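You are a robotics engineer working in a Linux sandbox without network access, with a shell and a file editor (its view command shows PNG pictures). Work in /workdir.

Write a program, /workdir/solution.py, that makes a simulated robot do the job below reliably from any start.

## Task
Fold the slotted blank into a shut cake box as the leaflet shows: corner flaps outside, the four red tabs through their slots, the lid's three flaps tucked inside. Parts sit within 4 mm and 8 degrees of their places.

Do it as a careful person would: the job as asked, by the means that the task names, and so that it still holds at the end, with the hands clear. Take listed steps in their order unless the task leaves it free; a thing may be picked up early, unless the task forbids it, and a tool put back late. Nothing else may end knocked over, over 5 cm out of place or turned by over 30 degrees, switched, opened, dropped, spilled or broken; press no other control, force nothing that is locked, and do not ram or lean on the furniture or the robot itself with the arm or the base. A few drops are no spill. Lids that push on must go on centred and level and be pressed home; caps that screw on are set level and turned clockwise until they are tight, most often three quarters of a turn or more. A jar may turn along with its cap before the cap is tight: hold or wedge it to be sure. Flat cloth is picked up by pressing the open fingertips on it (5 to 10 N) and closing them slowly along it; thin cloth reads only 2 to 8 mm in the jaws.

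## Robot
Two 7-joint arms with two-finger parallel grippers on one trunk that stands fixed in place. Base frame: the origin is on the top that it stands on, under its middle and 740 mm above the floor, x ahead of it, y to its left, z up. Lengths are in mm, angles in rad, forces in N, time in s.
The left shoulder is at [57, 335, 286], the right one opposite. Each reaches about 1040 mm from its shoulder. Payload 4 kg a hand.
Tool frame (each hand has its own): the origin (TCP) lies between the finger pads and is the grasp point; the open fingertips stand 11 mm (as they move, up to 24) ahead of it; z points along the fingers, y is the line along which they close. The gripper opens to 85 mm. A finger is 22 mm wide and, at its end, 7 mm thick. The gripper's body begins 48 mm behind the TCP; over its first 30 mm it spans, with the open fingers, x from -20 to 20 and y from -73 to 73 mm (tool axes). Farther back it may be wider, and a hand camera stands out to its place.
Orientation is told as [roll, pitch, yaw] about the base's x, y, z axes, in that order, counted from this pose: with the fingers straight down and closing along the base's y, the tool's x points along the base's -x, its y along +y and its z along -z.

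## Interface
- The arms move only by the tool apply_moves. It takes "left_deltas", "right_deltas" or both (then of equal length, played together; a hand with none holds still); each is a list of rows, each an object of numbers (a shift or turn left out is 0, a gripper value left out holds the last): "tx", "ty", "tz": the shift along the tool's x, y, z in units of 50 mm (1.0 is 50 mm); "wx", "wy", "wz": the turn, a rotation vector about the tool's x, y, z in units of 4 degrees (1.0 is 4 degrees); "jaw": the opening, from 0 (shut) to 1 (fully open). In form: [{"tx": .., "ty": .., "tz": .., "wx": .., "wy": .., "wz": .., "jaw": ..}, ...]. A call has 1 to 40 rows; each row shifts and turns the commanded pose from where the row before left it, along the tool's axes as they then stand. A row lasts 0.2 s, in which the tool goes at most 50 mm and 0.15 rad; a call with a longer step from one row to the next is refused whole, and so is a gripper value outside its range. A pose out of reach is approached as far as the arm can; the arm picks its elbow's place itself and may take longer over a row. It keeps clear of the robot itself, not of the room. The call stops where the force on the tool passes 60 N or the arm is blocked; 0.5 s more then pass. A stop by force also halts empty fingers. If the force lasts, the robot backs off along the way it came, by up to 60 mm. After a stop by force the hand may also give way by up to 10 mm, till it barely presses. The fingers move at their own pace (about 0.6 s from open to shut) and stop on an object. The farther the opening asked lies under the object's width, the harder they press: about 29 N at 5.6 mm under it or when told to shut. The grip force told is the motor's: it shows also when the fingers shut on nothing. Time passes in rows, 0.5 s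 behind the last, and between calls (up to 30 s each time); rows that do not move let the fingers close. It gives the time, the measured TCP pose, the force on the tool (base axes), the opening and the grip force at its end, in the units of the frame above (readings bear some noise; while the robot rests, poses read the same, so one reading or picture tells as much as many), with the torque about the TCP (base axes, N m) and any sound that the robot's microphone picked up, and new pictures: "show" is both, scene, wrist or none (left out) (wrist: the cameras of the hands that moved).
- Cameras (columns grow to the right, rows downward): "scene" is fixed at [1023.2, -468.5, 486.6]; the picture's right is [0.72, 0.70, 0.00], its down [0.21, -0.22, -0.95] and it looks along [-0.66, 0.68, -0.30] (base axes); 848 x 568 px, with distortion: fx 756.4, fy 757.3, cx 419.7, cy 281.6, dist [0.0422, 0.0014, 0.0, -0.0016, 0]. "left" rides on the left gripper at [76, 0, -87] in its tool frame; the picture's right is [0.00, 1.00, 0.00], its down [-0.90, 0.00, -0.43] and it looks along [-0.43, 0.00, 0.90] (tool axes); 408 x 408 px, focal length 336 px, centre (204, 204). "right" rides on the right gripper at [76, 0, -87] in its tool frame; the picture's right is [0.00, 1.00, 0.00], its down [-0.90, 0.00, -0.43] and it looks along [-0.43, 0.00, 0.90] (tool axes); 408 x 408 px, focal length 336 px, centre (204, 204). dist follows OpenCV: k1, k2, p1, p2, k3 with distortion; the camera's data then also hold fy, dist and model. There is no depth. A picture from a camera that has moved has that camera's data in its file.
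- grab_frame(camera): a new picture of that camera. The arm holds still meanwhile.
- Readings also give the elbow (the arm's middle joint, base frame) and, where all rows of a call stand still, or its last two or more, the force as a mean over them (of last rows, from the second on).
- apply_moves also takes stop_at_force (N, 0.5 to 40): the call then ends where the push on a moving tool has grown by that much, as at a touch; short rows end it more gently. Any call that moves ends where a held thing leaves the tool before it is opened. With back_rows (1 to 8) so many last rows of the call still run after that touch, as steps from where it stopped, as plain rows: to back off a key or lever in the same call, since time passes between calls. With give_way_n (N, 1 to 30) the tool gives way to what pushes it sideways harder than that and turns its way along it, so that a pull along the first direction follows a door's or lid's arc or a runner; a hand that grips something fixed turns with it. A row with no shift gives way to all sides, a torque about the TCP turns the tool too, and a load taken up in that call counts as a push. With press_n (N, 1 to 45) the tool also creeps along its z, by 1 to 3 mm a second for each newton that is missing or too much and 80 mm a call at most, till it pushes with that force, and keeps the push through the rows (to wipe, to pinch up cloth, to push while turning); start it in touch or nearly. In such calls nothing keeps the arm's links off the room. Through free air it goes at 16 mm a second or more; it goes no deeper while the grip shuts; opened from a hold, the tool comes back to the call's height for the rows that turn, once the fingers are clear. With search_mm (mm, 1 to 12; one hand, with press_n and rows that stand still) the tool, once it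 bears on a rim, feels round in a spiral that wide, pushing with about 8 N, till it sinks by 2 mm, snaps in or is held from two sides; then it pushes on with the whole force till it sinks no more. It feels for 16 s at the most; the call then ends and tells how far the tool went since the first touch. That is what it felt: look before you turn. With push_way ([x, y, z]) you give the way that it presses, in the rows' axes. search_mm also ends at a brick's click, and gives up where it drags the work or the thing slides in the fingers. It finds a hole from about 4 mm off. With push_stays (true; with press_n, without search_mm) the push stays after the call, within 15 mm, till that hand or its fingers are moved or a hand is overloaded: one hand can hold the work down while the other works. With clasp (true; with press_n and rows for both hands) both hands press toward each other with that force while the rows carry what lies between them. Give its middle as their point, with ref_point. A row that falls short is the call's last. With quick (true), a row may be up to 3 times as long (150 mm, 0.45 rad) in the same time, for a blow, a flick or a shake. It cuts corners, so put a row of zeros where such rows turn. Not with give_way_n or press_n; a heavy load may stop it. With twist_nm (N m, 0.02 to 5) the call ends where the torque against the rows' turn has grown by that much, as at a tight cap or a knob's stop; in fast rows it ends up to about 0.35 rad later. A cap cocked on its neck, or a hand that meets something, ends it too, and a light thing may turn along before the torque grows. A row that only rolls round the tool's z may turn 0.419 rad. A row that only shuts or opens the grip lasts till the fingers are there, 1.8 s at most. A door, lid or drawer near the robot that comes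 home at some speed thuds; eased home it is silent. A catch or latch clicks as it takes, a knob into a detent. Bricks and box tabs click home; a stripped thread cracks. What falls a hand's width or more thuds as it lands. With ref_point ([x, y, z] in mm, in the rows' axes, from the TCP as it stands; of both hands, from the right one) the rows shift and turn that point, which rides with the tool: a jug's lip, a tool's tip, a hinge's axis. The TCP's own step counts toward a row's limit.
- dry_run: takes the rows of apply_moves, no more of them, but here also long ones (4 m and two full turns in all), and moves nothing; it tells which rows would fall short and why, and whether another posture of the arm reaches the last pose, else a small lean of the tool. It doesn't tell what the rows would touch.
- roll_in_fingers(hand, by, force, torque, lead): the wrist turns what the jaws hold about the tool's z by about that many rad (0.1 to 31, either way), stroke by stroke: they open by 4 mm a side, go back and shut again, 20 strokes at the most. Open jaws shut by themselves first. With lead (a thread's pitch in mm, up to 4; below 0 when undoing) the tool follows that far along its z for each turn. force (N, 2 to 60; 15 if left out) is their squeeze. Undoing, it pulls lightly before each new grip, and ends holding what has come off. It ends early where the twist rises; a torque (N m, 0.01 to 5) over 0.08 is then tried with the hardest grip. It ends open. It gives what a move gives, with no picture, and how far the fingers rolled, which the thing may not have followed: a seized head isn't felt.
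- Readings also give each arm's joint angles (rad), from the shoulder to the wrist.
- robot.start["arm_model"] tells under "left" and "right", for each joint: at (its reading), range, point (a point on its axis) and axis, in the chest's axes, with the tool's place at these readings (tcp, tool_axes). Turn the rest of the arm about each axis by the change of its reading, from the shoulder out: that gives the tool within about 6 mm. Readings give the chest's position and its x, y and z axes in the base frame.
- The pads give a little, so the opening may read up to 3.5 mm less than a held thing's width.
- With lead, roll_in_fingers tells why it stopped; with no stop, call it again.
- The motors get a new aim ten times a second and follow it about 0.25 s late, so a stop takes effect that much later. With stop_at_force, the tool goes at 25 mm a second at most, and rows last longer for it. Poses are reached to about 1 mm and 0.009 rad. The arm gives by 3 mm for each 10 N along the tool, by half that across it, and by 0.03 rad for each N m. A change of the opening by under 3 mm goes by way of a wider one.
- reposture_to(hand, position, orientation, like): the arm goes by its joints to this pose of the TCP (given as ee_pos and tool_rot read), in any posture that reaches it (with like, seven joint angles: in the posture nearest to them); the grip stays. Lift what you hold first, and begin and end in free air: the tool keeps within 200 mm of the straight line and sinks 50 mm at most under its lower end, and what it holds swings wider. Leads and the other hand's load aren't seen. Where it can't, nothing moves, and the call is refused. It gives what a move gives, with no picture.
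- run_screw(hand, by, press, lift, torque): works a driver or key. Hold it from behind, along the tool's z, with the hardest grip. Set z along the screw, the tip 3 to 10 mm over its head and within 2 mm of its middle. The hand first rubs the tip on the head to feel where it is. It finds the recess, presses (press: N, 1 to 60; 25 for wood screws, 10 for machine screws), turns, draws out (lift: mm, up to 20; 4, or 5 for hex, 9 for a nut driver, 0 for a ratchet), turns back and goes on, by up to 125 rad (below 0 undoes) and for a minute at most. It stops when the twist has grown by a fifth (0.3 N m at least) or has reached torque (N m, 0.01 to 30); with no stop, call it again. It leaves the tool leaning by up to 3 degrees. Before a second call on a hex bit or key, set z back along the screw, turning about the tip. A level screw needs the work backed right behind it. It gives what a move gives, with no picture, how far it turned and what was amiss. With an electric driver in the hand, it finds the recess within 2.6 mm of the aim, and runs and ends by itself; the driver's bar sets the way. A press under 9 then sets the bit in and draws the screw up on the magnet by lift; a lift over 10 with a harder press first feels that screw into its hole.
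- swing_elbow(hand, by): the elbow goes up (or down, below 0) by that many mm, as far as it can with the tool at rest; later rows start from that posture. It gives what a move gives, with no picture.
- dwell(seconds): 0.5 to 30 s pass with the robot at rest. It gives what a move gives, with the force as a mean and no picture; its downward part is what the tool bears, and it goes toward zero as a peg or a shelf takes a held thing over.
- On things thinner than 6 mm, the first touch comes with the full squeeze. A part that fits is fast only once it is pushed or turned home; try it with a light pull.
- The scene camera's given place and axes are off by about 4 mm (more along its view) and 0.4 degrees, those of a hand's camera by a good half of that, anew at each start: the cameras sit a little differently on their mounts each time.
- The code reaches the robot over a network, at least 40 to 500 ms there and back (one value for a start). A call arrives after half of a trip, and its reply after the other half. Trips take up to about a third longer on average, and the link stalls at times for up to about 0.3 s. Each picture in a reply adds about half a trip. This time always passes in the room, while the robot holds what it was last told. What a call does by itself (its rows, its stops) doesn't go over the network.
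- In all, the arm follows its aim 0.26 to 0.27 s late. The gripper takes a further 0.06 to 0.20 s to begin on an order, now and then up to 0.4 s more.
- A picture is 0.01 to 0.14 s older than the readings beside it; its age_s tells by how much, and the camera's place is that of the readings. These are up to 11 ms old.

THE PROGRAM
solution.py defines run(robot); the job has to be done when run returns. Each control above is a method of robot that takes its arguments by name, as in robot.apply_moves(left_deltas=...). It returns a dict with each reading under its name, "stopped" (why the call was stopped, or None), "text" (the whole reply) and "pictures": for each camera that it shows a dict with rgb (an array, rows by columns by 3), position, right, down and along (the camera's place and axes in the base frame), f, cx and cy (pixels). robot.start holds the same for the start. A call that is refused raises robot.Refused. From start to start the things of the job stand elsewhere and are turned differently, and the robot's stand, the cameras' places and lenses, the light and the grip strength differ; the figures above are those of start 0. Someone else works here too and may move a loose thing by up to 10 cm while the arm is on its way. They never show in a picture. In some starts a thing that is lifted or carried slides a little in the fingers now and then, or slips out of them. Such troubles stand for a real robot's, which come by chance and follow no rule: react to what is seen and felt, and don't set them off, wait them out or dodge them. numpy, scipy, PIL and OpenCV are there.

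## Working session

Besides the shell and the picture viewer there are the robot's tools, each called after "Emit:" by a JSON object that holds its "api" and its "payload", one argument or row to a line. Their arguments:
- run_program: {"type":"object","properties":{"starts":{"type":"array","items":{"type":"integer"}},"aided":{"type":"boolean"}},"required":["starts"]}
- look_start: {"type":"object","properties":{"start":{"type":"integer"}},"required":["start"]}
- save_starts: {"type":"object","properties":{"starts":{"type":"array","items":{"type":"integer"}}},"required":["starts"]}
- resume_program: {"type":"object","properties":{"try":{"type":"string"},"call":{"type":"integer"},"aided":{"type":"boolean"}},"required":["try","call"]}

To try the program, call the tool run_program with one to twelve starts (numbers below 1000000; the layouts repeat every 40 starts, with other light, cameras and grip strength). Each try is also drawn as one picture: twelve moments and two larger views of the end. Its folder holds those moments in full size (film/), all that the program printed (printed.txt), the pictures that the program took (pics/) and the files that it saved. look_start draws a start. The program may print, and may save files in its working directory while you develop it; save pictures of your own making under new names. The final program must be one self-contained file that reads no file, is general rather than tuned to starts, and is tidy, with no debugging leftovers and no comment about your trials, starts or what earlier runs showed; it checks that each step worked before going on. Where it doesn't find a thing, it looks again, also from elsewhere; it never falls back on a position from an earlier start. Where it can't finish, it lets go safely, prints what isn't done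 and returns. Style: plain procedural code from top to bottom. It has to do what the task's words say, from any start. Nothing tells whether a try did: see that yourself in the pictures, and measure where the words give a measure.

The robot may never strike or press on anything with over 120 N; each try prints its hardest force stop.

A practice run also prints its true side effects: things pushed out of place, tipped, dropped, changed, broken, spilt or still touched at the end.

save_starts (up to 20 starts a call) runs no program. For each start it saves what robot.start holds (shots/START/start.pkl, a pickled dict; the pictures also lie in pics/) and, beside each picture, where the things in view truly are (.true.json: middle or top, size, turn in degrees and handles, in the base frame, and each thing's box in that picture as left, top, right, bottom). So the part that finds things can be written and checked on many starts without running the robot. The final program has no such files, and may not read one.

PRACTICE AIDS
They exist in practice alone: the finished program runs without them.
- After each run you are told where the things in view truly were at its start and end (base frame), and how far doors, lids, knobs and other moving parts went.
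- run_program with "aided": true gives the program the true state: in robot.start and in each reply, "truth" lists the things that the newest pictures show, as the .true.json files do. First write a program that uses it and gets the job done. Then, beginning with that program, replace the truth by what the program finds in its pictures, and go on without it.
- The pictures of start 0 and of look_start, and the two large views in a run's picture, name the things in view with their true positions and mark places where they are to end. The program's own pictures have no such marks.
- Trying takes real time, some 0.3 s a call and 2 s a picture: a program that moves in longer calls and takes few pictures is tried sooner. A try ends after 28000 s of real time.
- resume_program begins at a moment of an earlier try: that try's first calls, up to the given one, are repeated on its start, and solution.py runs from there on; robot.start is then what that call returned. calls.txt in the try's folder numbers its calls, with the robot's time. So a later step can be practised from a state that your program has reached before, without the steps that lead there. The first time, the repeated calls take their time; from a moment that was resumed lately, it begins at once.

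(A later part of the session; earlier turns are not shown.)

```bash
cd /workdir/src; cat a_geo.py b_arm.py
```

```text
"""Folds the slotted blank into a shut cake box, following the leaflet.

Lengths are in mm and card angles in degrees. Poses are 4 x 4 matrices. The blank's own
frame lies on the table under the middle of its base, x to the right and y toward the lid.
"""
import itertools

import cv2
import numpy as np
from scipy import ndimage
from scipy.spatial import cKDTree
from scipy.spatial.transform import Rotation

X, Y, Z = np.eye(3)
HANDS = ('left', 'right')
OTHER = {'left': 'right', 'right': 'left'}
SIDES = {'left': -1, 'right': 1}


# ---------------------------------------------------------------- geometry

def unit(v):
    v = np.asarray(v, float)
    return v / np.maximum(np.linalg.norm(v, axis=-1, keepdims=True), 1e-12)


def turn(axis, degrees):
    return Rotation.from_rotvec(np.radians(degrees) * unit(axis)).as_matrix()


def pose(position, axes=np.eye(3)):
    matrix = np.eye(4)
    matrix[:3, :3], matrix[:3, 3] = axes, position
    return matrix


def moved(matrix, points):
    return np.asarray(points, float) @ np.swapaxes(matrix[..., :3, :3], -1, -2) + matrix[..., None, :3, 3]


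def on_table(places):
    """The poses of places (x, y, yaw in degrees) on the table."""
    places = np.asarray(places, float)
    poses = np.tile(np.eye(4), (*places.shape[:-1], 1, 1))
    cosine, sine = np.cos(np.radians(places[..., 2])), np.sin(np.radians(places[..., 2]))
    poses[..., 0, 0], poses[..., 0, 1], poses[..., 1, 0], poses[..., 1, 1] = cosine, -sine, sine, cosine
    poses[..., :2, 3] = places[..., :2]
    return poses


def place_of(ground):
    return np.array([*ground[:2, 3], np.degrees(np.arctan2(ground[1, 0], ground[0, 0]))])


def axes_from(z, x):
    z = unit(z)
    x = unit(x - z * (x @ z))
    return np.column_stack([x, np.cross(z, x), z])


def thinned(points, spacing):
    return points[np.unique(np.rint(points / spacing), axis=0, return_index=True)[1]]


def wrap(degrees):
    return (degrees + 180) % 360 - 180


def apart(a, b):
    """Distance in mm and angle in rad between two poses."""
    cosine = (np.trace(a[:3, :3].T @ b[:3, :3]) - 1) / 2
    return np.linalg.norm(a[:3, 3] - b[:3, 3]), np.arccos(np.clip(cosine, -1, 1))


def between(a, b, mm, rad):
    """Evenly spaced poses after a, up to and including b."""
    distance, angle = apart(a, b)
    count = int(max(1, np.ceil(distance / mm), np.ceil(angle / rad)))
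    shares = np.arange(1, count + 1)[:, None] / count
    spin = Rotation.from_matrix(a[:3, :3].T @ b[:3, :3]).as_rotvec()
    poses = np.tile(np.eye(4), (count, 1, 1))
    poses[:, :3, :3] = a[:3, :3] @ Rotation.from_rotvec(shares * spin).as_matrix()
    poses[:, :3, 3] = a[:3, 3] + shares * (b[:3, 3] - a[:3, 3])
    return list(poses)


# ---------------------------------------------------------------- the blank

# Each panel: its parent, the start of its crease there, the directions along and out from
# the crease, and its outline in those two directions.
PANELS = {'base': (None, (0, 0), (1, 0), (0, 1), [(-69, -61), (69, -61), (69, 61), (-69, 61)])}
PANELS['front wall'] = ('base', (0, -61), (1, 0), (0, -1), [(-70.7, 0), (70.7, 0), (70.7, 66.5), (-70.7, 66.5)])
PANELS['back wall'] = ('base', (0, 61), (1, 0), (0, 1), [(-71, 0), (71, 0), (71, 67), (-71, 67)])
PANELS['lid'] = ('back wall', (0, 67), (1, 0), (0, 1), [(-66.6, 0), (66.6, 0), (66.6, 120), (-66.6, 120)])
PANELS['tuck flap'] = ('lid', (0, 120), (1, 0), (0, 1), [(-63, 0), (63, 0), (63, 13), (56.5, 19.6), (-56.5, 19.6), (-63, 13)])
for side, sign in SIDES.items():
    PANELS[f'{side} wall'] = ('base', (69 * sign, 0), (0, 1), (sign, 0), [(-59.7, 0), (59.7, 0), (59.7, 66.7), (-59.7, 66.7)])
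    PANELS[f'{side} dust flap'] = ('lid', (66.6 * sign, 0), (0, 1), (sign, 0), [(1.8, 0), (116.8, 0), (62.2, 60.7)])
    for end in ('front', 'back'):
        PANELS[f'{end} {side} corner flap'] = (f'{end} wall', (71 * sign, 0), (0, 1), (sign, 0),
                                               [(2, 0), (65.7, 0), (64.7, 17.3), (42.5, 29.7), (4.3, 29.7)])
        PANELS[f'{end} {side} tab'] = (f'{end} {side} corner flap', (0, 30), (1, 0), (0, 1),
                                       [(9.8, 0), (28.6, 0), (28.6, 5), (25.2, 11.3), (13.7, 11.3), (9.8, 5)])

# A shape gives every crease's angle, and how far the tray is tipped on to its back wall.
FLAT = {'tipped': 0, 'front wall': 12, 'back wall': 0, 'lid': 0, 'tuck flap': 16}
for side in SIDES:
    FLAT.update({f'{side} wall': 14, f'{side} dust flap': 14})
    for end in ('front', 'back'):
        FLAT.update({f'{end} {side} corner flap': 10, f'{end} {side} tab': 16})


def panel_frames(shape):
    """Each panel's frame: x along its crease, y out from it, z out of its inner face."""
    frames = {'base': pose([0, 61, 1], turn(X, -shape['tipped'])) @ pose([0, -61, 0])}
    for name, (parent, start, along, out, _) in PANELS.items():
        if parent:
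            cosine, sine = np.cos(np.radians(shape[name])), np.sin(np.radians(shape[name]))
            frames[name] = frames[parent] @ np.array([[along[0], out[0] * cosine, -out[0] * sine, start[0]],
                                                      [along[1], out[1] * cosine, -out[1] * sine, start[1]],
                                                      [0, sine, cosine, 0], [0, 0, 0, 1]])
    return frames


def outline_dots(outline, step):
    """Points round an outline and on a coarser grid inside it."""
    corners = np.array(outline, float)
    dots = [np.linspace(a, b, int(np.linalg.norm(b - a) / step) + 1, endpoint=False)
            for a, b in zip(corners, np.roll(corners, -1, 0))]
    low, high = corners.min(0), corners.max(0)
    for dot in itertools.product(*[np.arange(low[i] + 2 * step, high[i] - step, 2 * step) for i in (0, 1)]):
        if cv2.pointPolygonTest(corners.astype('f4'), dot, False) > 0:
            dots.append([dot])
    return np.pad(np.vstack(dots), ((0, 0), (0, 1)))


DOTS = {name: outline_dots(panel[4], 8) for name, panel in PANELS.items()}


def card_dots(shape, names=tuple(PANELS)):
    frames = panel_frames(shape)
    return np.vstack([moved(frames[name], DOTS[name]) for name in names])


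# ---------------------------------------------------------------- the arms

SHOULDER = {'left': np.array([60, 330, 285.7]), 'right': np.array([60, -330, 285.7])}
JOINT_SIGN = {'left': np.array([-1, 1, 1, 1, 1, 1, 1]), 'right': np.array([1, 1, -1, 1, -1, 1, -1])}
UPPER_ARM, FOREARM, WRIST_TO_TCP = 420.8, 314.4, 309.5
JOINT_LOW = np.array([-3.054, -2.199, -3.054, 0.035, -3.054, -2.042, -3.054])
JOINT_HIGH = np.array([3.054, 2.199, 3.054, 2.531, 3.054, 2.042, 3.054])
JOINT_SPARE = np.array([0.1, 0.1, 0.25, 0.035, 0.12, 0.08, 0.12])
TOOL_DOWN = np.diag([-1.0, 1.0, -1.0])
FULLY_OPEN = 85.0

# Balls that cover a hand with shut fingers: x, y, z from the TCP, radius, and the share of
# the opening by which each moves outward.
HAND_BALLS = np.array([
    (0, 1, 13, 12, .5), (0, -1, 13, 12, -.5), (0, 6, -6, 17, .5), (0, -6, -6, 17, -.5),
    (0, 16, -30, 23, .45), (0, -16, -30, 23, -.45), (0, 38, -62, 26, .12), (0, -38, -62, 26, -.12),
    (0, 0, -85, 40, 0), (-30, 0, -98, 30, 0), (80, 0, -98, 31, 0), (52, 0, -128, 22, 0), (0, 0, -135, 44, 0),
    (52, 24, -178, 28, 0), (52, -24, -178, 28, 0), (0, 0, -185, 46, 0), (0, 0, -240, 47, 0), (0, 0, -305, 56, 0)])
FINGER_BALLS = 8
RADII = np.r_[HAND_BALLS[:, 3], 50, 50, 50, 50, 58, 50, 50, 50]
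ARM = {hand: {} for hand in HANDS}


def fingertips_ahead(opening):
    return float(np.interp(opening, [0, 20, 42, 64, 85], [24, 23.9, 22.2, 17.8, 10.7]))


def tool_at(tip, axes, opening=0):
    """The tool pose that has the middle of its fingertips at this point."""
    return pose(tip - axes[:, 2] * fingertips_ahead(opening), axes)


def drawn_back(tool, mm):
    return tool @ pose([0, 0, -mm])


def finger_corners(axes, opening=0):
    """The corners of both fingertips, from their middle; the first four are the +y finger's."""
    return np.array([(x, finger * (opening / 2 + y), 0)
                     for finger in (1, -1) for y in (0, 7) for x in (-11, 11)]) @ axes.T


def hand_balls(tools, opening):
    centres = HAND_BALLS[:, :3] + np.outer(HAND_BALLS[:, 4] * opening, Y)
    centres[:6, 2] += fingertips_ahead(opening) - 24
    return moved(tools, centres)


def arm_balls(hand, tools, elbows, opening):
    """Centres of the balls that cover the hand, the forearm and the upper arm."""
    wrists = tools[..., :3, 3] - WRIST_TO_TCP * tools[..., :3, 2]
    forearm = [elbows + share * (wrists - elbows) for share in (0.8, 0.6, 0.4, 0.2, 0)]
    upper = [elbows + share * (SHOULDER[hand] - elbows) for share in (0.18, 0.36, 0.54)]
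    return np.concatenate([hand_balls(tools, opening), np.stack(forearm + upper, -2)], -2)


def gap_between(balls, others):
    """The least gap between two sets of balls (whole arms or only hands)."""
    square = ((balls ** 2).sum(-1)[..., :, None] + (others ** 2).sum(-1)[..., None, :]
              - 2 * balls @ np.swapaxes(others, -1, -2))
    radii = RADII[:balls.shape[-2], None] + RADII[:others.shape[-2]]
    return (np.sqrt(np.maximum(square, 0)) - radii).min((-1, -2))


def gap_to_dots(tools, opening, dots, fingers=True):
    """The least gap between each tool pose's hand and some points, with or without its fingers."""
    local = (dots - tools[..., None, :3, 3]) @ tools[..., :3, :3]
    x, y = np.abs(local[..., 0]), np.abs(local[..., 1]) - opening / 2
    back = fingertips_ahead(opening) - local[..., 2]
    links = np.minimum(0.8 * (back - 8), 63 - 0.38 * opening)
    gap = np.maximum.reduce([x - 20, 0.8 * (y - links), 40 - back, back - 115, np.minimum(6 - y, 66 - back)])
    if fingers:
        gap = np.minimum(gap, np.maximum.reduce([x - 11, -y, 0.85 * (y - 7 - 0.6 * np.maximum(back - 4, 0)),
                                                 -back, back - 46]))
    for ball in HAND_BALLS[FINGER_BALLS:FINGER_BALLS + 5]:
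        gap = np.minimum(gap, np.linalg.norm(local - ball[:3], axis=-1) - ball[3])
    return gap.min(-1)


def zyz_angles(axes):
    return (np.arctan2(axes[..., 1, 2], axes[..., 0, 2]), np.arccos(np.clip(axes[..., 2, 2], -1, 1)),
            np.arctan2(axes[..., 2, 1], -axes[..., 2, 0]))


def twin_angles(angles, twin):
    """Where twin is set, the other three angles that give the same turn."""
    first, middle, last = angles
    return first - twin * np.pi * np.sign(first), np.where(twin, -middle, middle), last - twin * np.pi * np.sign(last)


def usual_posture(hand, tools):
    """Joint angles and elbow places for tool poses: the elbow is up, but for the arm's chosen swivel."""
    wrists = tools[..., :3, 3] - WRIST_TO_TCP * tools[..., :3, 2]
    span = np.linalg.norm(wrists - SHOULDER[hand], axis=-1)
    ahead = unit(wrists - SHOULDER[hand])
    up, swivel = unit(Z - ahead * ahead[..., 2:]), np.radians(ARM[hand]['swivel'])
    up = up * np.cos(swivel) + np.cross(up, ahead) * np.sin(swivel)
    rise = np.arccos(np.clip((UPPER_ARM ** 2 + span ** 2 - FOREARM ** 2) / (2 * UPPER_ARM * span), -1, 1))[..., None]
    bend = np.arccos(np.clip((span ** 2 - UPPER_ARM ** 2 - FOREARM ** 2) / (2 * UPPER_ARM * FOREARM), -1, 1))
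    upper, across = ahead * np.cos(rise) + up * np.sin(rise), np.cross(up, ahead)
    elbows = SHOULDER[hand] + UPPER_ARM * upper
    fore = unit(wrists - elbows)
    shoulder = zyz_angles(np.stack([np.cross(across, upper), across, upper], -1))
    wrist = zyz_angles(np.stack([np.cross(across, fore), across, fore], -2) @ (tools[..., :3, :3] * [-1, -1, 1]))
    joints = [*twin_angles(shoulder, ARM[hand]['leans back']), bend, *twin_angles(wrist, np.abs(wrist[0]) > 2.0)]
    return np.stack(joints, -1) * JOINT_SIGN[hand], elbows


def arm_at(hand, joints):
    """The tool poses and the elbow places at some sets of joint angles."""
    joints = joints * JOINT_SIGN[hand]
    upper = Rotation.from_euler('ZYZ', joints[:, :3]).as_matrix()
    fore = upper @ Rotation.from_rotvec(joints[:, 3:4] * Y).as_matrix()
    elbows, tools = SHOULDER[hand] + UPPER_ARM * upper[..., 2], np.tile(np.eye(4), (len(joints), 1, 1))
    tools[:, :3, :3] = fore @ Rotation.from_euler('ZYZ', joints[:, 4:]).as_matrix() * [-1, -1, 1]
    tools[:, :3, 3] = elbows + FOREARM * fore[..., 2] + WRIST_TO_TCP * tools[:, :3, 2]
    return tools, elbows


def forward(hand, joints):
    """The tool pose, the elbow and the Jacobian (m and rad) at these joint angles."""
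    frame, point, axes, points = np.eye(3), SHOULDER[hand], [], []
    for index, angle in enumerate(joints * JOINT_SIGN[hand]):
        point = point + frame[:, 2] * {3: UPPER_ARM, 4: FOREARM}.get(index, 0)
        c, s = np.cos(angle), np.sin(angle)
        axes.append(frame[:, 1 if index % 2 else 2] * JOINT_SIGN[hand][index])
        points.append(point)
        frame = frame @ ([[c, 0, s], [0, 1, 0], [-s, 0, c]] if index % 2 else [[c, -s, 0], [s, c, 0], [0, 0, 1]])
    tcp = point + WRIST_TO_TCP * frame[:, 2]
    jacobian = np.hstack([np.cross(axes, tcp - points) / 1000, axes]).T
    return pose(tcp, frame * [-1, -1, 1]), points[3], jacobian


def joint_step(hand, joints, goal):
    """The smallest change of the joints that brings the tool to a pose close by."""
    tool, _, jacobian = forward(hand, joints)
    spin = goal[:3, :3] @ tool[:3, :3].T
    error = np.r_[(goal[:3, 3] - tool[:3, 3]) / 1000, (spin - spin.T)[[2, 0, 1], [1, 2, 0]] / 2]
    return joints + jacobian.T @ np.linalg.solve(jacobian @ jacobian.T + 1e-6 * np.eye(6), error)


def joint_room(joints):
    """How far the joints are from their stops: under 0 is too near, 1 is ample."""
    return (np.minimum(joints - JOINT_LOW, JOINT_HIGH - joints) / JOINT_SPARE - 1).min(-1) / 1.5
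```

```bash
cd /workdir/src; cat c_room.py d_move.py
```

```text
# ---------------------------------------------------------------- the room

CELL = 10.0
GRID_LOW, GRID_SIZE = np.array([-350.0, -750.0, 0.0]), np.array([106, 151, 80])
GRID = GRID_LOW + CELL * np.stack(np.indices(GRID_SIZE, dtype='f4'), -1)
ROOM = {'screens': np.zeros((0, 3))}


def gap_to_stand(points):
    """Distance to the robot's mast, its foot and the two arm bases."""
    x, y, z = points[..., 0], points[..., 1], points[..., 2]
    foot = np.maximum(np.hypot(x, y) - 55, z - 75)
    plate = np.maximum.reduce([np.abs(x + 20) - 92, np.abs(y) - 32, np.abs(z - 85) - 35])
    pole = np.hypot(x + 0.27 * np.maximum(z - 110, 0), y) - 22
    bases = np.maximum(np.hypot(x - 60, np.abs(y) - 330) - 48, z - 335)
    return np.minimum.reduce([foot, plate, pole, bases])


def depth_map(inside):
    """How far each cell lies inside a region; outside it is negative."""
    cells = ndimage.distance_transform_edt(inside) - ndimage.distance_transform_edt(~inside) + 0.5 - inside
    return (CELL * cells).astype('f4')


def set_room(walls, things, table):
    """Keeps distance maps for the cells that are filled and for the table's top, and the cells that block the view."""
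    stand = gap_to_stand(GRID)
    ROOM['things'], ROOM['table'] = depth_map(~(walls | things)), depth_map(table)[..., None]
    ROOM['fixed'] = np.minimum(ROOM['things'], stand)
    solid = things | (stand < -4)
    ROOM['screens'] = thinned(GRID[solid & ~ndimage.binary_erosion(solid)], 2 * CELL)


def room_map(name, points):
    cells = np.clip(np.rint((points - GRID_LOW) / CELL).astype(int), 0, np.array(ROOM[name].shape) - 1)
    return ROOM[name][cells[..., 0], cells[..., 1], cells[..., 2]]


def air_room(name, balls):
    """How free an arm's balls are in a map of the room: under 0 is too near, 1 is ample."""
    gaps = room_map(name, balls) - RADII
    gaps[..., FINGER_BALLS:] = np.minimum(gaps[..., FINGER_BALLS:], balls[..., FINGER_BALLS:, 2] - RADII[FINGER_BALLS:])
    return (gaps.min(-1) - 4) / 25


def card_room(dots, rests, grounds):
    """How free the card is of other things, and how well the table bears it, at these poses."""
    dots = moved(grounds, dots)
    stand = gap_to_stand(dots) - 10
    return np.minimum.reduce([(room_map('things', dots).min(-1) - 4) / 20,
                              (room_map('table', moved(grounds, rests)).min(-1) - 4) / 15,
                              np.where(dots[..., 2] > 22, stand / 15, 1 + stand.clip(-60, 0) / 80).min(-1)])



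def tool_rooms(hand, tools, name):
    joints, elbows = usual_posture(hand, tools)
    return np.minimum(joint_room(joints), air_room(name, arm_balls(hand, tools, elbows, 40)))


def choose_posture(hand):
    """Chooses the swivel that serves an arm best in this room, and its parking place. An upper arm that
    leans back under a shelf can't pass the vertical, so it stays that way."""
    arm = ARM[hand]
    arm['leans back'] = bool(arm['joints'][1] < 0 and room_map('fixed', SHOULDER[hand] + UPPER_ARM * Z) < 80)
    tools = np.array([pose(spot, axes) for spot in itertools.product((130, 230, 330), range(-200, 201, 100), (40, 140))
                      for axes in PRESS_AXES])
    scores = {}
    for arm['swivel'] in (0, *range(-45, -14, 10), *range(15, 46, 10)):
        scores[arm['swivel']] = (tool_rooms(hand, tools, 'fixed').clip(0, 1) ** 0.3).mean() - 0.03 * bool(arm['swivel'])
    arm['swivel'] = max(scores, key=scores.get)
    changes = np.array(list(itertools.product((0, -60, 60), (0, -60, -120, 60), (0, -30), (0, -35, -70, 35, 70), (0, -45, 45))))
    tools = np.array([pose([325 + x, -SIDES[hand] * (260 + y), 320 + z],
                           turn(Z, toward) @ turn(Y, 24) @ turn(Z, 180 + 7 * SIDES[hand] + roll) @ TOOL_DOWN)
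                      for x, y, z, toward, roll in changes])
    upright = np.abs(usual_posture(hand, tools)[0][:, 1]) < 0.12
    arm['parking'] = tools[np.argmax(tool_rooms(hand, tools, 'fixed').clip(-3, 0.8) - upright - np.abs(changes).sum(1) / 600)]
    note('posture', hand, arm['swivel'], arm['leans back'], arm['parking'][:3, 3], arm['parking'][:3, 2].round(1), tool_rooms(hand, arm['parking'], 'fixed').round(1), {k: round(v, 2) for k, v in scores.items()})


def set_parking():
    """Keeps a distance map for each arm, with the other one parked."""
    for hand in HANDS:
        choose_posture(hand)
    for hand, other in OTHER.items():
        parking = ARM[other]['parking']
        ROOM[hand] = ROOM['fixed']
        for centre, radius in zip(arm_balls(other, parking, usual_posture(other, parking)[1], 30), RADII):
            ROOM[hand] = np.minimum(ROOM[hand], np.linalg.norm(GRID - centre.astype('f4'), axis=-1) - radius)
# ---------------------------------------------------------------- moving

FAST, STEADY, SLOW = 45.0, 12.0, 4.0
JOINT_REACH = np.array([650, 750, 550, 550, 250, 330, 120])
DICE = np.random.default_rng(0)
BOX = {'place': None, 'shape': dict(FLAT), 'pushed home': {}, 'time': 0}


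def take_readings(reply):
    BOX['time'] = reply['time']
    for hand in HANDS:
        axes = Rotation.from_euler('xyz', reply[f'{hand}_tool_rot']).as_matrix() @ TOOL_DOWN
        ARM[hand].update(measured=pose(reply[f'{hand}_ee_pos'], axes), joints=np.array(reply[f'{hand}_joint angles']),
                         elbow=np.array(reply[f'{hand}_elbow']), force=np.array(reply[f'{hand}_wrist_force']),
                         gap=reply[f'{hand}_opening'])
    return reply


def standing_balls(hand):
    return arm_balls(hand, ARM[hand]['measured'], ARM[hand]['elbow'], ARM[hand]['opening'])


def play(robot, hand, path, **options):
    """Runs a path of (tool pose, opening, mm a row) steps and returns the robot's last reply."""
    arm, rows = ARM[hand], []
    for goal, opening, pace in path:
        for tool in between(arm['tool'], goal, pace, min(0.14, pace / 90)):
            step = np.linalg.inv(arm['tool']) @ tool
            values = np.r_[step[:3, 3] / 50, Rotation.from_matrix(step[:3, :3]).as_rotvec(degrees=True) / 4]
            rows.append(dict(zip(('tx', 'ty', 'tz', 'wx', 'wy', 'wz'), values.tolist())))
            if opening != arm['opening']:
                rows[-1]['jaw'] = opening / FULLY_OPEN
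            arm.update(tool=tool, opening=opening)
    for first in range(0, len(rows), 40):
        reply = take_readings(robot.apply_moves(**{f'{hand}_deltas': rows[first:first + 40]}, **options))
        note_heard(reply)
        if reply['stopped'] or 'out of reach' in reply['text']:
            arm.update(tool=arm['measured'], opening=arm['gap'])
            raise RuntimeError(f"the {hand} hand was stopped: {reply['stopped'] or 'out of reach'}")
    return reply


def settle(robot, hand):
    """Lets a hand in the air come to rest and returns its picture. Takes over its pose if it is astray."""
    arm = ARM[hand]
    reply = play(robot, hand, [(arm['tool'], arm['opening'], SLOW)] * 2, show='wrist')
    distance, angle = apart(arm['tool'], arm['measured'])
    if distance > 2.2 or angle > 0.015:
        note('resync', (arm['measured'] - arm['tool'])[:3, 3].round(1), '%.3f' % angle)
        arm['tool'] = arm['measured']
    return reply['pictures'][hand]


def trace(hand, joints, start, path, other=None, room=None):
    """Follows a path as the arm would. Returns the least room on the way, and the last joint angles."""
    tools, postures = [start], [joints]
    for goal, _, _ in path:
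        for tool in between(tools[-1], goal, 22, 0.09):
            joints = joint_step(hand, joint_step(hand, joints, tool), tool)
            if np.abs(joints - postures[-1]).max() > 0.6 or joint_room(joints) < -0.5:
                return -1, joints
            tools.append(tool)
            postures.append(joints)
    postures = np.array(postures)
    balls = arm_balls(hand, *arm_at(hand, postures), max(step[1] for step in path))
    rooms = np.minimum(joint_room(postures), air_room(room or hand, balls))
    if other is not None:
        rooms = np.minimum(rooms, (gap_between(balls, other) - 2) / 20)
    return rooms.min(), joints


def posture_gaps(hand, postures, dots):
    """The gap, less a margin, that each posture leaves to the room, to the robot itself and to the card."""
    balls = arm_balls(hand, *arm_at(hand, postures), ARM[hand]['opening'])
    own = np.linalg.norm(balls[:, :15, None] - balls[:, None, -3:], axis=-1) - RADII[:15, None] - RADII[-1]
    card = dots.query(balls)[0] - RADII
    return np.minimum.reduce([25 * air_room('fixed', balls), gap_between(balls, standing_balls(OTHER[hand])) - 12,
                              own.min((1, 2)), card.min(1) - 14, (balls[..., 2] - RADII).min(1) - 14])


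def joint_distance(a, b):
    return np.linalg.norm((b - a) * JOINT_REACH, axis=-1)


def clear_part(hand, a, b, ends, dots):
    """How far the joints can go straight from a toward b. Less of a gap will do near a route's tight ends."""
    steps = np.linspace(a, b, int(joint_distance(a, b) / 20) + 2)
    wanted = np.min([np.maximum(gap - 11 + joint_distance(steps, end) / 8, min(gap, 0) - 1) for end, gap in ends], 0)
    blocked = posture_gaps(hand, steps, dots) < np.minimum(wanted, 9)
    return steps[max(0, np.argmax(blocked) - 2)] if blocked.any() else b


def find_route(hand, start, goal):
    """Postures that lead clear of everything from one to another, or None. Random trees grow from both ends."""
    dots = cKDTree([-999 * Z] if BOX['place'] is None else moved(on_table(BOX['place']), card_dots(BOX['shape'])))
    ends = list(zip((start, goal), posture_gaps(hand, np.array([start, goal]), dots)))
    trees, spot = ([[start]], [[goal]]), goal
    for attempt in range(900):
        for tree in trees[::-1 if attempt % 2 else 1]:
            branch = tree[np.argmin(joint_distance(np.array([branch[-1] for branch in tree]), spot))]
            wanted, spot = spot, clear_part(hand, branch[-1], spot, ends, dots)
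            tree.append(branch + [spot])
        if spot is wanted:
            break
        spot = start + DICE.random() * (goal - start) + DICE.normal(0, min(1.5, 0.25 + attempt / 200), 7)
        spot = spot.clip(JOINT_LOW + JOINT_SPARE, JOINT_HIGH - JOINT_SPARE)
    else:
        return None
    route = trees[0][-1] + trees[1][-1][-2::-1]
    for attempt in range(80):
        index = 1 + attempt % max(1, len(route) - 2)
        if len(route) > 2:
            before, corner, after = route[index - 1:index + 2]
            nearer = corner + DICE.random(7) * (before + DICE.random() * (after - before) - corner)
            if clear_part(hand, before, after, ends, dots) is after:
                del route[index]
            elif all(clear_part(hand, end, nearer, ends, dots) is nearer for end in (before, after)):
                route[index] = nearer
    return route


def legs_between(hand, a, b):
    """Postures from a to b, close enough for the tool to go nearly straight from each to the next."""
    for count in itertools.count(1):
        tcps = arm_at(hand, np.linspace(a, b, 8 * count + 1))[0][:, :3, 3]
        legs = [tcps[8 * leg:8 * leg + 9] for leg in range(count)]
        if all(np.linalg.norm(leg - np.linspace(leg[0], leg[-1], 9), axis=1).max() < 140
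               and leg[[0, -1], 2].min() - leg[:, 2].min() < 30 for leg in legs):
            return list(np.linspace(a, b, count + 1)[1:])


def reposture(robot, hand, tool, joints):
    """Goes straight by the joints to a pose. Where that is refused, the tool is led along the same curve."""
    arm, angles = ARM[hand], Rotation.from_matrix(tool[:3, :3] @ TOOL_DOWN).as_euler('xyz')
    try:
        reply = take_readings(robot.reposture_to(hand=hand, position=tool[:3, 3].tolist(), orientation=angles.tolist(),
                                                 like=joints.tolist()))
    except robot.Refused as refusal:
        note('REFUSED', hand, refusal, arm['joints'].round(2), joints.round(2), loud=True)
        tools = [*arm_at(hand, np.linspace(arm['joints'], joints, 9)[1:-1])[0], tool]
        play(robot, hand, [(step, arm['opening'], FAST) for step in tools])
        return
    arm['tool'] = tool if apart(tool, arm['measured'])[0] < 5 else arm['measured']
    note_leg(hand, joints, reply)
    if reply['stopped']:
        raise RuntimeError(f"the {hand} arm was stopped: {reply['stopped']}")


def travel(robot, hand, tool, opening):
    """Takes a hand through the air to a pose, in the usual posture."""
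    arm, goal = ARM[hand], usual_posture(hand, tool)[0]
    if opening != arm['opening']:
        play(robot, hand, [(arm['tool'], opening, SLOW)])
    for _ in range(3):
        if apart(arm['tool'], tool)[0] < 5 and np.abs(arm['joints'] - goal).max() < 0.25:
            return
        route = find_route(hand, arm['joints'], goal)
        if route is None:
            break
        postures = [joints for a, b in zip(route, route[1:]) for joints in legs_between(hand, a, b)]
        note_route(hand, route, postures)
        for joints, step in zip(postures, [*arm_at(hand, np.array(postures))[0][:-1], tool]):
            reposture(robot, hand, step, joints)
            if np.abs(arm['joints'] - joints).max() > 0.25:
                break
    else:
        if apart(arm['tool'], tool)[0] < 5:
            return
    raise RuntimeError(f'no clear way for the {hand} arm')


def park(robot, hand):
    travel(robot, hand, ARM[hand]['parking'], ARM[hand]['opening'])


def park_both(robot):
    for hand in sorted(HANDS, key=lambda hand: apart(ARM[hand]['tool'], ARM[OTHER[hand]]['parking'])[0]):
        park(robot, hand)
```

```bash
cd /workdir/src; cat e_ways.py f_jobs.py
```

```text
# ---------------------------------------------------------------- ways to touch the card
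#
# A way is one manner of doing a stroke, in the blank's frame: its path from a pose in the air,
# and its score. A job lists the ways for the hand that works and for the hand that holds.

FLOOR_PUSH, ROOF_PUSH, RIM_PUSH, HOME_PUSH = 22, 16, 12, 8


def make_way(path, leave, keys, shapes, touched, cost, press=None):
    """Scores a path by how clear its key steps stay of the card, which then has these shapes."""
    tools = np.array([path[index][0] for index in keys])
    others = [name for name in PANELS if name not in touched]
    gap = min(min(gap_to_dots(tool, path[index][1], shape_dots(shape, others)),
                  gap_to_dots(tool, path[index][1], shape_dots(shape, touched), False))
              for index, tool, shape in zip(keys, tools, shapes))
    opening = max(step[1] for step in path)
    over_table = (hand_balls(tools, opening)[:, 4:, 2] - HAND_BALLS[4:, 3]).min()
    return {'path': path, 'leave': leave, 'keys': np.array([path[0][0], *tools]), 'opening': opening,
            'room': min((gap - 2.5) / 4, (over_table - 2) / 6), 'cost': cost, 'press': press}


KNOWN_DOTS = {}


def shape_dots(shape, names):
    key = (tuple(shape.values()), tuple(names))
    if key not in KNOWN_DOTS:
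        if len(KNOWN_DOTS) > 400:
            KNOWN_DOTS.clear()
        KNOWN_DOTS[key] = card_dots(shape, names)
    return KNOWN_DOTS[key]


def entry(tool, opening):
    """The steps that bring the fingers to a pose along their own line, from the air."""
    return [(drawn_back(tool, 100), opening, FAST), (drawn_back(tool, 22), opening, FAST), (tool, opening, 7.0)]


def leaning(out, along, back, aside, flip):
    """Tool axes with a finger's narrow side toward a crease, the wrist leaning back from it and aside."""
    back, aside = np.radians([back, aside])
    up = (Z * np.cos(back) + out * np.sin(back)) * np.cos(aside) + along * np.sin(aside)
    return axes_from(-up, flip * (out * np.cos(back) - Z * np.sin(back)))


def pushing(axes, lead, frame, at, length, depth, squeeze):
    """The shut hand against a panel's outer face, its tip this far past the panel's free edge."""
    along, out, inner, start = frame[:3].T
    up, corners = -axes[:, 2], finger_corners(axes)
    edge = start + at * along + length * out - inner
    if up @ inner > 0:
        tip = edge - depth * up - (11 - squeeze) * lead
    else:
        aside = up @ along
        tip = edge - depth * (aside * along + np.sqrt(1 - aside ** 2) * out) - 11 * lead
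        tip -= inner * (((tip + corners - edge) @ inner).max() - squeeze)
    return tool_at(tip + up * max(0, 0.5 - (tip + corners)[:, 2].min()) / up[2], axes)


def fold_arc(shape, panel, axes, lead, at, length, goal, depths, squeeze):
    """Tool poses that carry a panel from where it is to a goal angle, with the angle at each."""
    first = shape[panel]
    angles = np.linspace(first, goal, int(abs(goal - first) / 6) + 2)
    return angles, [pushing(axes, lead, panel_frames({**shape, panel: angle})[panel], at, length,
                            np.interp(angle, [45, 85], depths), np.interp(angle, [25, 50, goal - 15, goal], squeeze))
                    for angle in angles]


def lifting(angles, arc, lead, pace):
    """The steps that bring the fingers against a panel's edge, let them bite, and follow an arc."""
    path = entry(pose(-9 * unit(lead * [1, 1, 0])) @ arc[0], 0) + [(arc[0], 0, 2.0)] * 3
    return path + [(tool, 0, pace * np.interp(angle, [25, 50], [0.4, 1])) for angle, tool in zip(angles[1:], arc[1:])]


def fold_ways(shape, panel, spots, length, goal, rest, depths, backs, asides=(-32, -16, 0, 16, 32),
              squeeze=(2, 0, 0, 0), touched=(), linger=12, press=None):
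    """Ways to fold a panel that lies on the table over to a goal angle and let it spring back to rest."""
    along, out = panel_frames({**shape, panel: 0})[panel][:3, :2].T
    ways = []
    for at, back, aside, flip in itertools.product(spots, backs, asides, (1, -1)):
        axes = leaning(out, along, back, aside, flip)
        lead = -flip * axes[:, 0]
        angles, arc = fold_arc(shape, panel, axes, lead, at, length, goal, depths, squeeze)
        path = lifting(angles, arc, lead, np.clip(length / 8, 2, 8)) + [(arc[-1], 0, SLOW)] * linger
        home = [tool for angle, tool in zip(angles, arc) if angle > rest - 14][::-2][1:] or [arc[-1]]
        away = pose(-5 * lead) @ home[-1]
        leave = [(tool, 0, STEADY) for tool in home] + [(away, 0, STEADY)] * 2 + [(drawn_back(away, 100), 0, FAST)]
        keys = np.linspace(0, len(arc) - 1, 5).astype(int)
        ways.append(make_way(path, leave, keys + 5, [{**shape, panel: angles[key]} for key in keys], [panel, *touched],
                             0.004 * (abs(back - backs[0]) + abs(aside) / 2), press))
        note_way(ways, at, back, aside, flip)
    return ways


def tab_ways(shape, corner):
    """Ways to wipe a tab over on to its corner flap with a level sweep of the fingertips."""
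    tab, flap, end = f'{corner} tab', f'{corner} corner flap', corner.split()[0]
    root = moved(panel_frames(shape)[tab], [[19.8, 0, 0]])[0]
    out, ways = np.sign(root[0]) * X, []
    for back, aside, flip in itertools.product((0, -10), (-32, -16, 0, 16, 32), (1, -1)):
        axes = leaning(out, Y, back, aside, flip)
        corners = finger_corners(axes)
        lowest = corners[np.argmin(corners[:, 2] + 0.01 * corners @ out)]
        shift = np.array([(corners @ out).min() * out[0], lowest[1] * min(1, abs(aside) / 30), lowest[2]])
        sweep = [(17, root[2] - 0.5), (-1, root[2] - 0.5), (-6, root[2] * 0.4 + 3.5), (-12, 4.0), (-1, 24)]
        tools = [tool_at(root * [1, 1, 0] + reach * out + height * Z - shift, axes) for reach, height in sweep]
        path = entry(tools[0], 0) + [(tool, 0, 3.0) for tool in tools[1:4]]
        leave = [(tools[4], 0, 7.0), (drawn_back(tools[4], 90), 0, FAST)]
        ways.append(make_way(path, leave, [2, 5], [shape] * 2, [tab, flap, f'{end} wall'], 0.004 * (abs(back) + abs(aside) / 2)))
        note_way(ways, back, aside, flip)
    return ways


def wrap_ways(shape, side):
    """Ways to stand the front wall up and roll its corner flap round with the jaws astride the corner."""
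    sign, flap, opening = SIDES[side], f'front {side} corner flap', 30
    touched = ['front wall', flap, f'front {side} tab', f'{side} wall']
    upright, ways = {**shape, 'front wall': 90}, []
    for back, aside, flip in itertools.product((0, 10, 20), (0, 12, 24, 34), (1, -1)):
        axes = leaning(-Y, sign * X, back, aside, flip)
        angles, arc = fold_arc(shape, 'front wall', axes, -flip * axes[:, 0], 51 * sign, 66, 90, (7, 16), (2, 0, 0, 0))
        path = lifting(angles, arc, Y, 8.0)
        raised = len(path) - 1
        for roll in (0, 0, 10, 20, 30, 38, 44, 49, 53, 53):
            rolled = turn(Z, roll * sign) @ axes
            corners = finger_corners(rolled, opening).reshape(2, 4, 3)
            on_wall, on_flap = corners if rolled[0, 1] * sign < 0 else corners[::-1]
            anchor = np.array([51 * sign, -61, 50]) - on_wall[np.argmax(on_wall @ [0.001 * sign, 1, 0.0005])]
            anchor[0] += sign * max(0, 68.5 - ((anchor + on_flap)[:, 0] * sign).min()) * (roll > 30)
            path.append((tool_at(anchor, rolled, opening), opening, 4.0))
        wrapped = len(path) - 1
        away = pose([14 * sign, -14, 0]) @ path[-1][0]
        leave = [(away, opening, STEADY), (drawn_back(away, 90), opening, FAST)]
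        ways.append(make_way(path, leave, [5, (5 + raised) // 2, raised + 1, wrapped],
                             [shape, {**shape, 'front wall': angles[(len(angles) - 1) // 2]}, upright, {**upright, flap: 90}],
                             touched, 0.004 * (abs(back) + abs(aside - 18) / 2), -HOME_PUSH * sign * X))
        note_way(ways, back, aside, flip)
    return ways


def face_arc(axes, frames, spots):
    """Tool poses that keep the tip's leading corner on these spots of a turning panel's outer face."""
    corners = finger_corners(axes)
    reach = corners @ frames[0][:3, 2]
    leading = corners[reach > reach.max() - 0.1].mean(0)
    return [tool_at(moved(frame, [[*spot, -1]])[0] - leading - frame[:3, 2] * ((corners - leading) @ frame[:3, 2]).max(), axes)
            for frame, spot in zip(frames, spots)]


def flap_ways(shape, corner):
    """Ways to push the corner flap of a standing wall home with a fingertip."""
    flap, (end, side), ways = f'{corner} corner flap', corner.split(), []
    shapes = [{**shape, flap: angle} for angle in np.linspace(min(shape[flap], 80), 98, 8)]
    frames, out = [panel_frames(step)[flap] for step in shapes], SIDES[side] * X
    for back, aside, flip in itertools.product((25, 15, 35), (-32, -16, 0, 16, 32), (1, -1)):
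        arc = face_arc(leaning(out, Y, back, aside, flip), frames, [(30, 24)] * len(frames))
        path = entry(pose(-9 * frames[0][:3, 2]) @ arc[0], 0) + [(tool, 0, 3.0) for tool in arc]
        away = pose(12 * out) @ arc[-1]
        ways.append(make_way(path, [(away, 0, STEADY), (drawn_back(away, 100), 0, FAST)], [2, 3, 9],
                             [shape, shapes[0], {**shape, flap: 90}], [flap, f'{corner} tab', f'{end} wall', f'{side} wall'],
                             0.004 * (abs(back - 25) + abs(aside) / 2), -HOME_PUSH * out))
        note_way(ways, back, aside, flip)
    return ways


def tipping_ways(shape):
    """Ways to tip the tray over on to its back wall with a fingertip, which then stays to hold it down."""
    shapes = [{**shape, 'tipped': angle, 'back wall': angle} for angle in np.linspace(0, 90, 19)]
    frames, keys, ways = [panel_frames(step)['front wall'] for step in shapes], [0, 6, 12, 18], []
    for at, back, aside, flip in itertools.product((-35, 35), (20, 10, 32), (-32, -16, 0, 16, 32), (1, -1)):
        arc = face_arc(leaning(-Y, X, back, aside, flip), frames, [(at, 50)] * len(frames))
        path = entry(pose(-8 * Y) @ arc[0], 0) + [(pose(1.0 * Y) @ arc[0], 0, 2.5)] * 3
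        path += [(tool, 0, 7.0) for tool in arc[1:]] + [(pose(-3 * Z) @ arc[-1], 0, 2.0)]
        leave = [(pose(12 * Z) @ arc[-1], 0, SLOW), (drawn_back(arc[-1], 100), 0, FAST)]
        ways.append(make_way(path, leave, np.add(keys, 5), [shapes[key] for key in keys], ['front wall'],
                             0.004 * (abs(back - 20) + abs(aside) / 2), -ROOF_PUSH * Z))
        note_way(ways, at, back, aside, flip)
    return ways


def lid_ways(shape):
    """Ways to stroke the standing lid shut. The path ends where the other hand has to make room."""
    shapes = [{**shape, 'lid': angle} for angle in np.r_[np.linspace(min(shape['lid'], 60), 72, 9), 77, 81, 85, 88, 91, 93]]
    frames, keys, ways = [panel_frames(step)['lid'] for step in shapes], [0, 4, 11], []
    for at, back, aside, flip in itertools.product((0, -25, 25), (25, 15, 35), (-32, -16, 0, 16, 32), (1, -1)):
        arc = face_arc(leaning(Y, X, back, aside, flip), frames, [(at, 100)] * len(frames))
        path = entry(pose(12 * Y) @ arc[0], 0) + [(tool, 0, 7.0) for tool in arc[:9]] + [(tool, 0, 3.0) for tool in arc[9:12]]
        leave = [(tool, 0, 3.0) for tool in arc[12:] + arc[-1:] * 3]
        leave += [(pose(8 * Z) @ arc[-1], 0, SLOW), (drawn_back(arc[-1], 100), 0, FAST)]
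        ways.append(make_way(path, leave, np.add(keys, 3), [shapes[key] for key in keys], ['lid', 'tuck flap'],
                             0.004 * (abs(back - 25) + abs(aside) / 2 + abs(at))))
        note_way(ways, at, back, aside, flip)
    return ways


def rim_ways(shape):
    """Ways to hold the tray down by its front wall's rim, leaning away from the lid."""
    ways = []
    for at, back, aside, flip in itertools.product((-38, 38), (20, 13, 28), (-24, -12, 0, 12, 24), (1, -1)):
        axes = leaning(-Y, X, back, aside, flip)
        tool = tool_at(np.array([at, -54.5 - finger_corners(axes)[:, 1].max(), 63 + 7 * np.sin(np.radians(abs(aside)))]), axes)
        path = entry(pose(7 * Z) @ tool, 0) + [(tool, 0, 3.0)]
        ways.append(make_way(path, [(pose(14 * Z) @ tool, 0, 7.0), path[0]], [0, 1, 3], [shape, shape, {**shape, 'lid': 84}], ['front wall', 'lid', 'tuck flap'],
                             0.004 * (abs(back - 20) + abs(aside)), -RIM_PUSH * Z))
        note_way(ways, at, back, aside, flip)
    return ways


PRESS_AXES = [turn(Z, toward) @ turn(Y, lean) @ turn(Z, roll) @ TOOL_DOWN
              for lean in (0, 18, 36) for toward in range(0, 360, 45) for roll in range(0, 360, 90) if lean or toward < 90]
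DRAG_AXES = [turn(Z, toward) @ turn(Y, lean) @ turn(Z, roll) @ TOOL_DOWN
             for lean in (0, 24) for toward in range(0, 360, 90) for roll in (0, 180) if lean or not roll]


def press_ways(shapes, panel, spots, cost=0.0, force=FLOOR_PUSH, choices=PRESS_AXES):
    """Ways to hold the blank down by pressing the shut fingertips on these spots of a level panel."""
    others = np.vstack([shape_dots(shape, [name for name in PANELS if name != panel]) for shape in shapes])
    others = np.unique(others[others[:, 2] > spots[0][2] + 2].round(), axis=0)
    ways = []
    for axes in choices:
        corners = finger_corners(axes)
        lowest = corners[corners[:, 2] < corners[:, 2].min() + 0.1].mean(0)
        tools = np.array([tool_at(spot - lowest - 4 * Z, axes) for spot in spots])
        for tool, gap in zip(tools, gap_to_dots(tools, 0, np.vstack([others, -999 * Z]))):
            path = entry(pose(6 * Z) @ tool, 0) + [(tool, 0, 3.0)]
            ways.append({'path': path, 'leave': [(pose(14 * Z) @ tool, 0, 7.0), path[0]], 'keys': np.array([path[0][0], tool]),
                         'opening': 0, 'room': (gap - 4) / 6, 'cost': cost + 0.2 * np.arccos(-axes[2, 2]), 'press': -force * Z})
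            note_way(ways, panel, (tool[:3, 3] + 24 * axes[:, 2]).round(), axes[:, 2].round(1))
    return ways


def pinch_ways(shape, panel, spots, leans, motion=None):
    """Ways to pinch a standing panel and to go on through some (place, shape) steps with it."""
    ways, opening, motion = [], 26, motion or [((0, 0, 0), shape)]
    height, angle, cost = (66.3, 90, 0) if panel.endswith('wall') else (60, 96, 0.4)
    frames = [panel_frames({**step, panel: angle})[panel] for _, step in motion]
    touched = [panel] + [f'{end} {panel[:-5]} corner flap' for end in ('front', 'back') if panel.endswith('wall')]
    keys = sorted({0, len(motion) // 2, len(motion) - 1})
    for at, lean, flip in itertools.product(spots, leans, (1, -1)):
        axes = turn(Z, lean) @ axes_from(-Y, flip * X) * [1, np.linalg.det(frames[0]), 1]
        grip = tool_at(np.array([at, height - min(24, 40 * np.cos(np.radians(lean))), 0]), axes)
        steps = [(frames[key] @ grip, opening, SLOW) for key in [0] + keys]
        way = make_way(steps, [], range(1, len(steps)), [motion[key][1] for key in keys], touched,
                       cost + 0.17 * max(np.arccos(-tool[2, 2]) for tool, _, _ in steps))
        tools = [on_table(place) @ frame @ grip for (place, _), frame in zip(motion, frames)]
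        way['path'] = entry(tools[0], opening) + [(tools[0], 0, SLOW)] * 2 + [(tool, 0, 9.0) for tool in tools[1:]]
        way['leave'] = [(tools[-1], opening, SLOW)] * 2 + entry(tools[-1], opening)[1::-1]
        way['keys'] = np.array([way['path'][0][0]] + [way['leave'][-1][0]] * (len(keys) > 1) + [tools[key] for key in keys])
        ways.append(way)
        note_way(ways, panel, at, lean, flip)
    return ways


# ---------------------------------------------------------------- the jobs

BASE_SPOTS = [(x, y, 2) for x in (-32, 0, 32) for y in (-38, 0, 38)]
BACK_SPOTS = [(x, 100, 2) for x in (-40, 0, 40)]
LID_SPOTS = [(x, y, 2) for x in (-38, 0, 38) for y in (190, 226)]
ROOF_SPOTS = [(x, 88, 124) for x in (-45, 0, 45)]
BASE_RESTS = [(x, y, 0) for x in (-50, 50) for y in (-45, 45)]
BACK_RESTS = [(x, y, 0) for x in (-60, 60) for y in (45, 120)]
LID_RESTS = BACK_RESTS + [(x, 240, 0) for x in (-60, 60)]


def blend(shape, other, share):
    return {name: angle + share * (other[name] - angle) for name, angle in shape.items()}


def make_job(shape, changes, work, hold, rests, shift=(0, 0, 0)):
    """A job with its usable ways, the card's shape after it, and the gaps between its two hands."""
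    after = {**shape, **changes}
    work, hold = ([way for way in ways if way['room'] > 0] for ways in (work, hold))
    dots = [moved(on_table(np.multiply(share, shift)), card_dots(blend(shape, after, share))) for share in (0, 0.3, 0.6, 1)]
    job = {'work': work, 'hold': hold, 'changes': changes, 'after': after, 'shift': shift, 'rests': np.array(rests, float),
           'dots': thinned(np.vstack(dots), 25)}
    if work and hold:
        holding = np.array([hand_balls(way['keys'][-1], way['path'][-1][1]) for way in hold], 'f4')
        job['pairs'] = np.array([(np.min([gap_between(holding, hand_balls(tool, way['opening']).astype('f4'))
                                          for tool in way['keys']], 0) - 4) / 20 for way in work])
    return job


def swept(shape, panel, goal):
    return [{**shape, panel: angle} for angle in np.linspace(shape[panel], goal, 5)]


def side_wall_job(shape, wall):
    work = fold_ways(shape, wall, (-38, 0, 38), 66.3, 173, 94, (9, 11), (0, 10, 20, -10), linger=12 + 25 * (shape[wall] > 70))
    shapes = swept(shape, wall, 173)
    hold = press_ways(shapes, 'base', BASE_SPOTS) + press_ways(shapes, 'back wall', BACK_SPOTS, 0.15)
    return make_job(shape, {wall: 93}, work, hold, BASE_RESTS + [(0, 100, 0)])


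def tab_job(shape, tab):
    end, side, _ = tab.split()
    rests = BASE_RESTS + [(85 * SIDES[side], -80 if end == 'front' else 80, 0)]
    return make_job(shape, {tab: 83}, tab_ways(shape, f'{end} {side}'), press_ways([shape], 'base', BASE_SPOTS), rests)


def loosen_flap_job(shape, flap):
    touched = [flap.replace('corner flap', 'tab'), 'back wall']
    work = fold_ways(shape, flap, (36,), 30, 100, 52, (6, 8), (0, -8, 6), touched=touched, linger=4)
    return make_job(shape, {flap: 52}, work, press_ways([shape], 'base', BASE_SPOTS), BASE_RESTS + BACK_RESTS)


def front_corner_job(shape, flap):
    side = flap.split()[1]
    if shape['front wall'] > 80 and shape[flap] > 40:
        return push_home_job(shape, flap)
    hold = press_ways(swept(shape, 'front wall', 90), 'base', BASE_SPOTS)
    return make_job(shape, {'front wall': 90, flap: 90}, wrap_ways(shape, side), hold, BASE_RESTS)


def push_home_job(shape, flap):
    work = flap_ways(shape, flap.removesuffix(' corner flap'))
    if shape['tipped']:
        return make_job(shape, {flap: 90}, work, press_ways([shape], 'front wall', ROOF_SPOTS, 0, ROOF_PUSH), BACK_RESTS)
    return make_job(shape, {flap: 90}, work, press_ways([shape], 'base', BASE_SPOTS), BASE_RESTS)


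def back_corner_job(shape, flap):
    """The tray is tipped on to its back wall, so that the table holds that wall square."""
    side, tipped = flap.split()[1], {**shape, 'tipped': 90, 'back wall': 90}
    if shape['back wall'] > 80 and not shape['tipped']:
        return push_home_job(shape, flap)
    work = fold_ways({**tipped, flap: min(shape[flap], 75)}, flap, (36,), 30, 90, 100, (10, 12), (32, 24, 42),
                     squeeze=(0, 0, 0, 4), touched=[f'back {side} tab', f'{side} wall', 'back wall'], linger=1,
                     press=-HOME_PUSH * SIDES[side] * X)
    if shape['tipped']:
        return make_job(shape, {flap: 90}, work, press_ways([shape], 'front wall', ROOF_SPOTS, 0, ROOF_PUSH), BACK_RESTS)
    rests = LID_RESTS + [(0, -10, 0)]
    first = make_job(shape, {}, tipping_ways(shape), press_ways([tipped], 'lid', LID_SPOTS), rests)
    return {**make_job(shape, {'tipped': 90, 'back wall': 90, flap: 90}, work, first['work'], rests), 'first': first}


def lid_flap_job(shape, flap):
    if flap == 'tuck flap':
        work = fold_ways(shape, flap, (-35, 0, 35), 19, 164, 92, (5, 5), (0, -8))
    else:
        work = fold_ways(shape, flap, (62,), 60, 166, 92, (9, 14), (0, 10, 20, -10))
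    shapes = swept(shape, flap, 166)
    hold = press_ways(shapes, 'lid', LID_SPOTS) + press_ways(shapes, 'front wall', ROOF_SPOTS, 0.2, ROOF_PUSH)
    return make_job(shape, {flap: 92 if flap == 'tuck flap' else 95}, work, hold, LID_RESTS)


def set_down_job(shape, swing):
    """The tray goes back on to its base, and may swing about the middle of its back crease meanwhile."""
    motion = [((*(61 * Y - turn(Z, share * swing) @ (61 * Y))[:2], share * swing), {**shape, 'tipped': 90 * (1 - share)})
              for share in np.linspace(0, 1, 13)]
    hold = [way for side in SIDES for way in pinch_ways(shape, f'{side} wall', (-15, 0, 15, 25), (15, 25, 35, 45), motion)]
    rests = np.vstack([moved(on_table(motion[-1][0]), BASE_RESTS), BACK_RESTS])
    return make_job(shape, {'tipped': 0}, [], hold, rests, motion[-1][0])


def lid_job(shape, _):
    """The holding fingertip also guides the tuck flap in past the rim, and then makes room."""
    return {**make_job(shape, {'lid': 90}, lid_ways(shape), rim_ways(shape), BASE_RESTS), 'holder leaves first': True}


def next_step(shape, tired=()):
    """The first step of the leaflet that isn't done: what makes its jobs, and the parts that are left."""
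    def under(names, angle):
        return [name for name in names if shape[name] < angle or name in tired]

    front, back = ([f'{end} {side} corner flap' for side in SIDES] for end in ('front', 'back'))
    walls_down, lid_down = shape['back wall'] < 80, shape['tipped'] or shape['back wall'] < 80
    steps = [(side_wall_job, under([f'{side} wall' for side in SIDES], 87) * (shape['front wall'] < 80)),
             (tab_job, under([flap.replace('corner flap', 'tab') for flap in front + back if shape[flap] < 25], 72)),
             (loosen_flap_job, under(back, 40) * walls_down),
             (front_corner_job, under(front, 78)),
             (back_corner_job, under(back, 78)),
             (lid_flap_job, (under(['left dust flap', 'right dust flap'], 91) + under(['tuck flap'], 80)) * bool(lid_down)),
             (set_down_job, [0, -35, 35] * bool(shape['tipped'])),
             (lid_job, under(['lid'], 85))]
    return next(((make, parts) for make, parts in steps if parts), (None, []))
```

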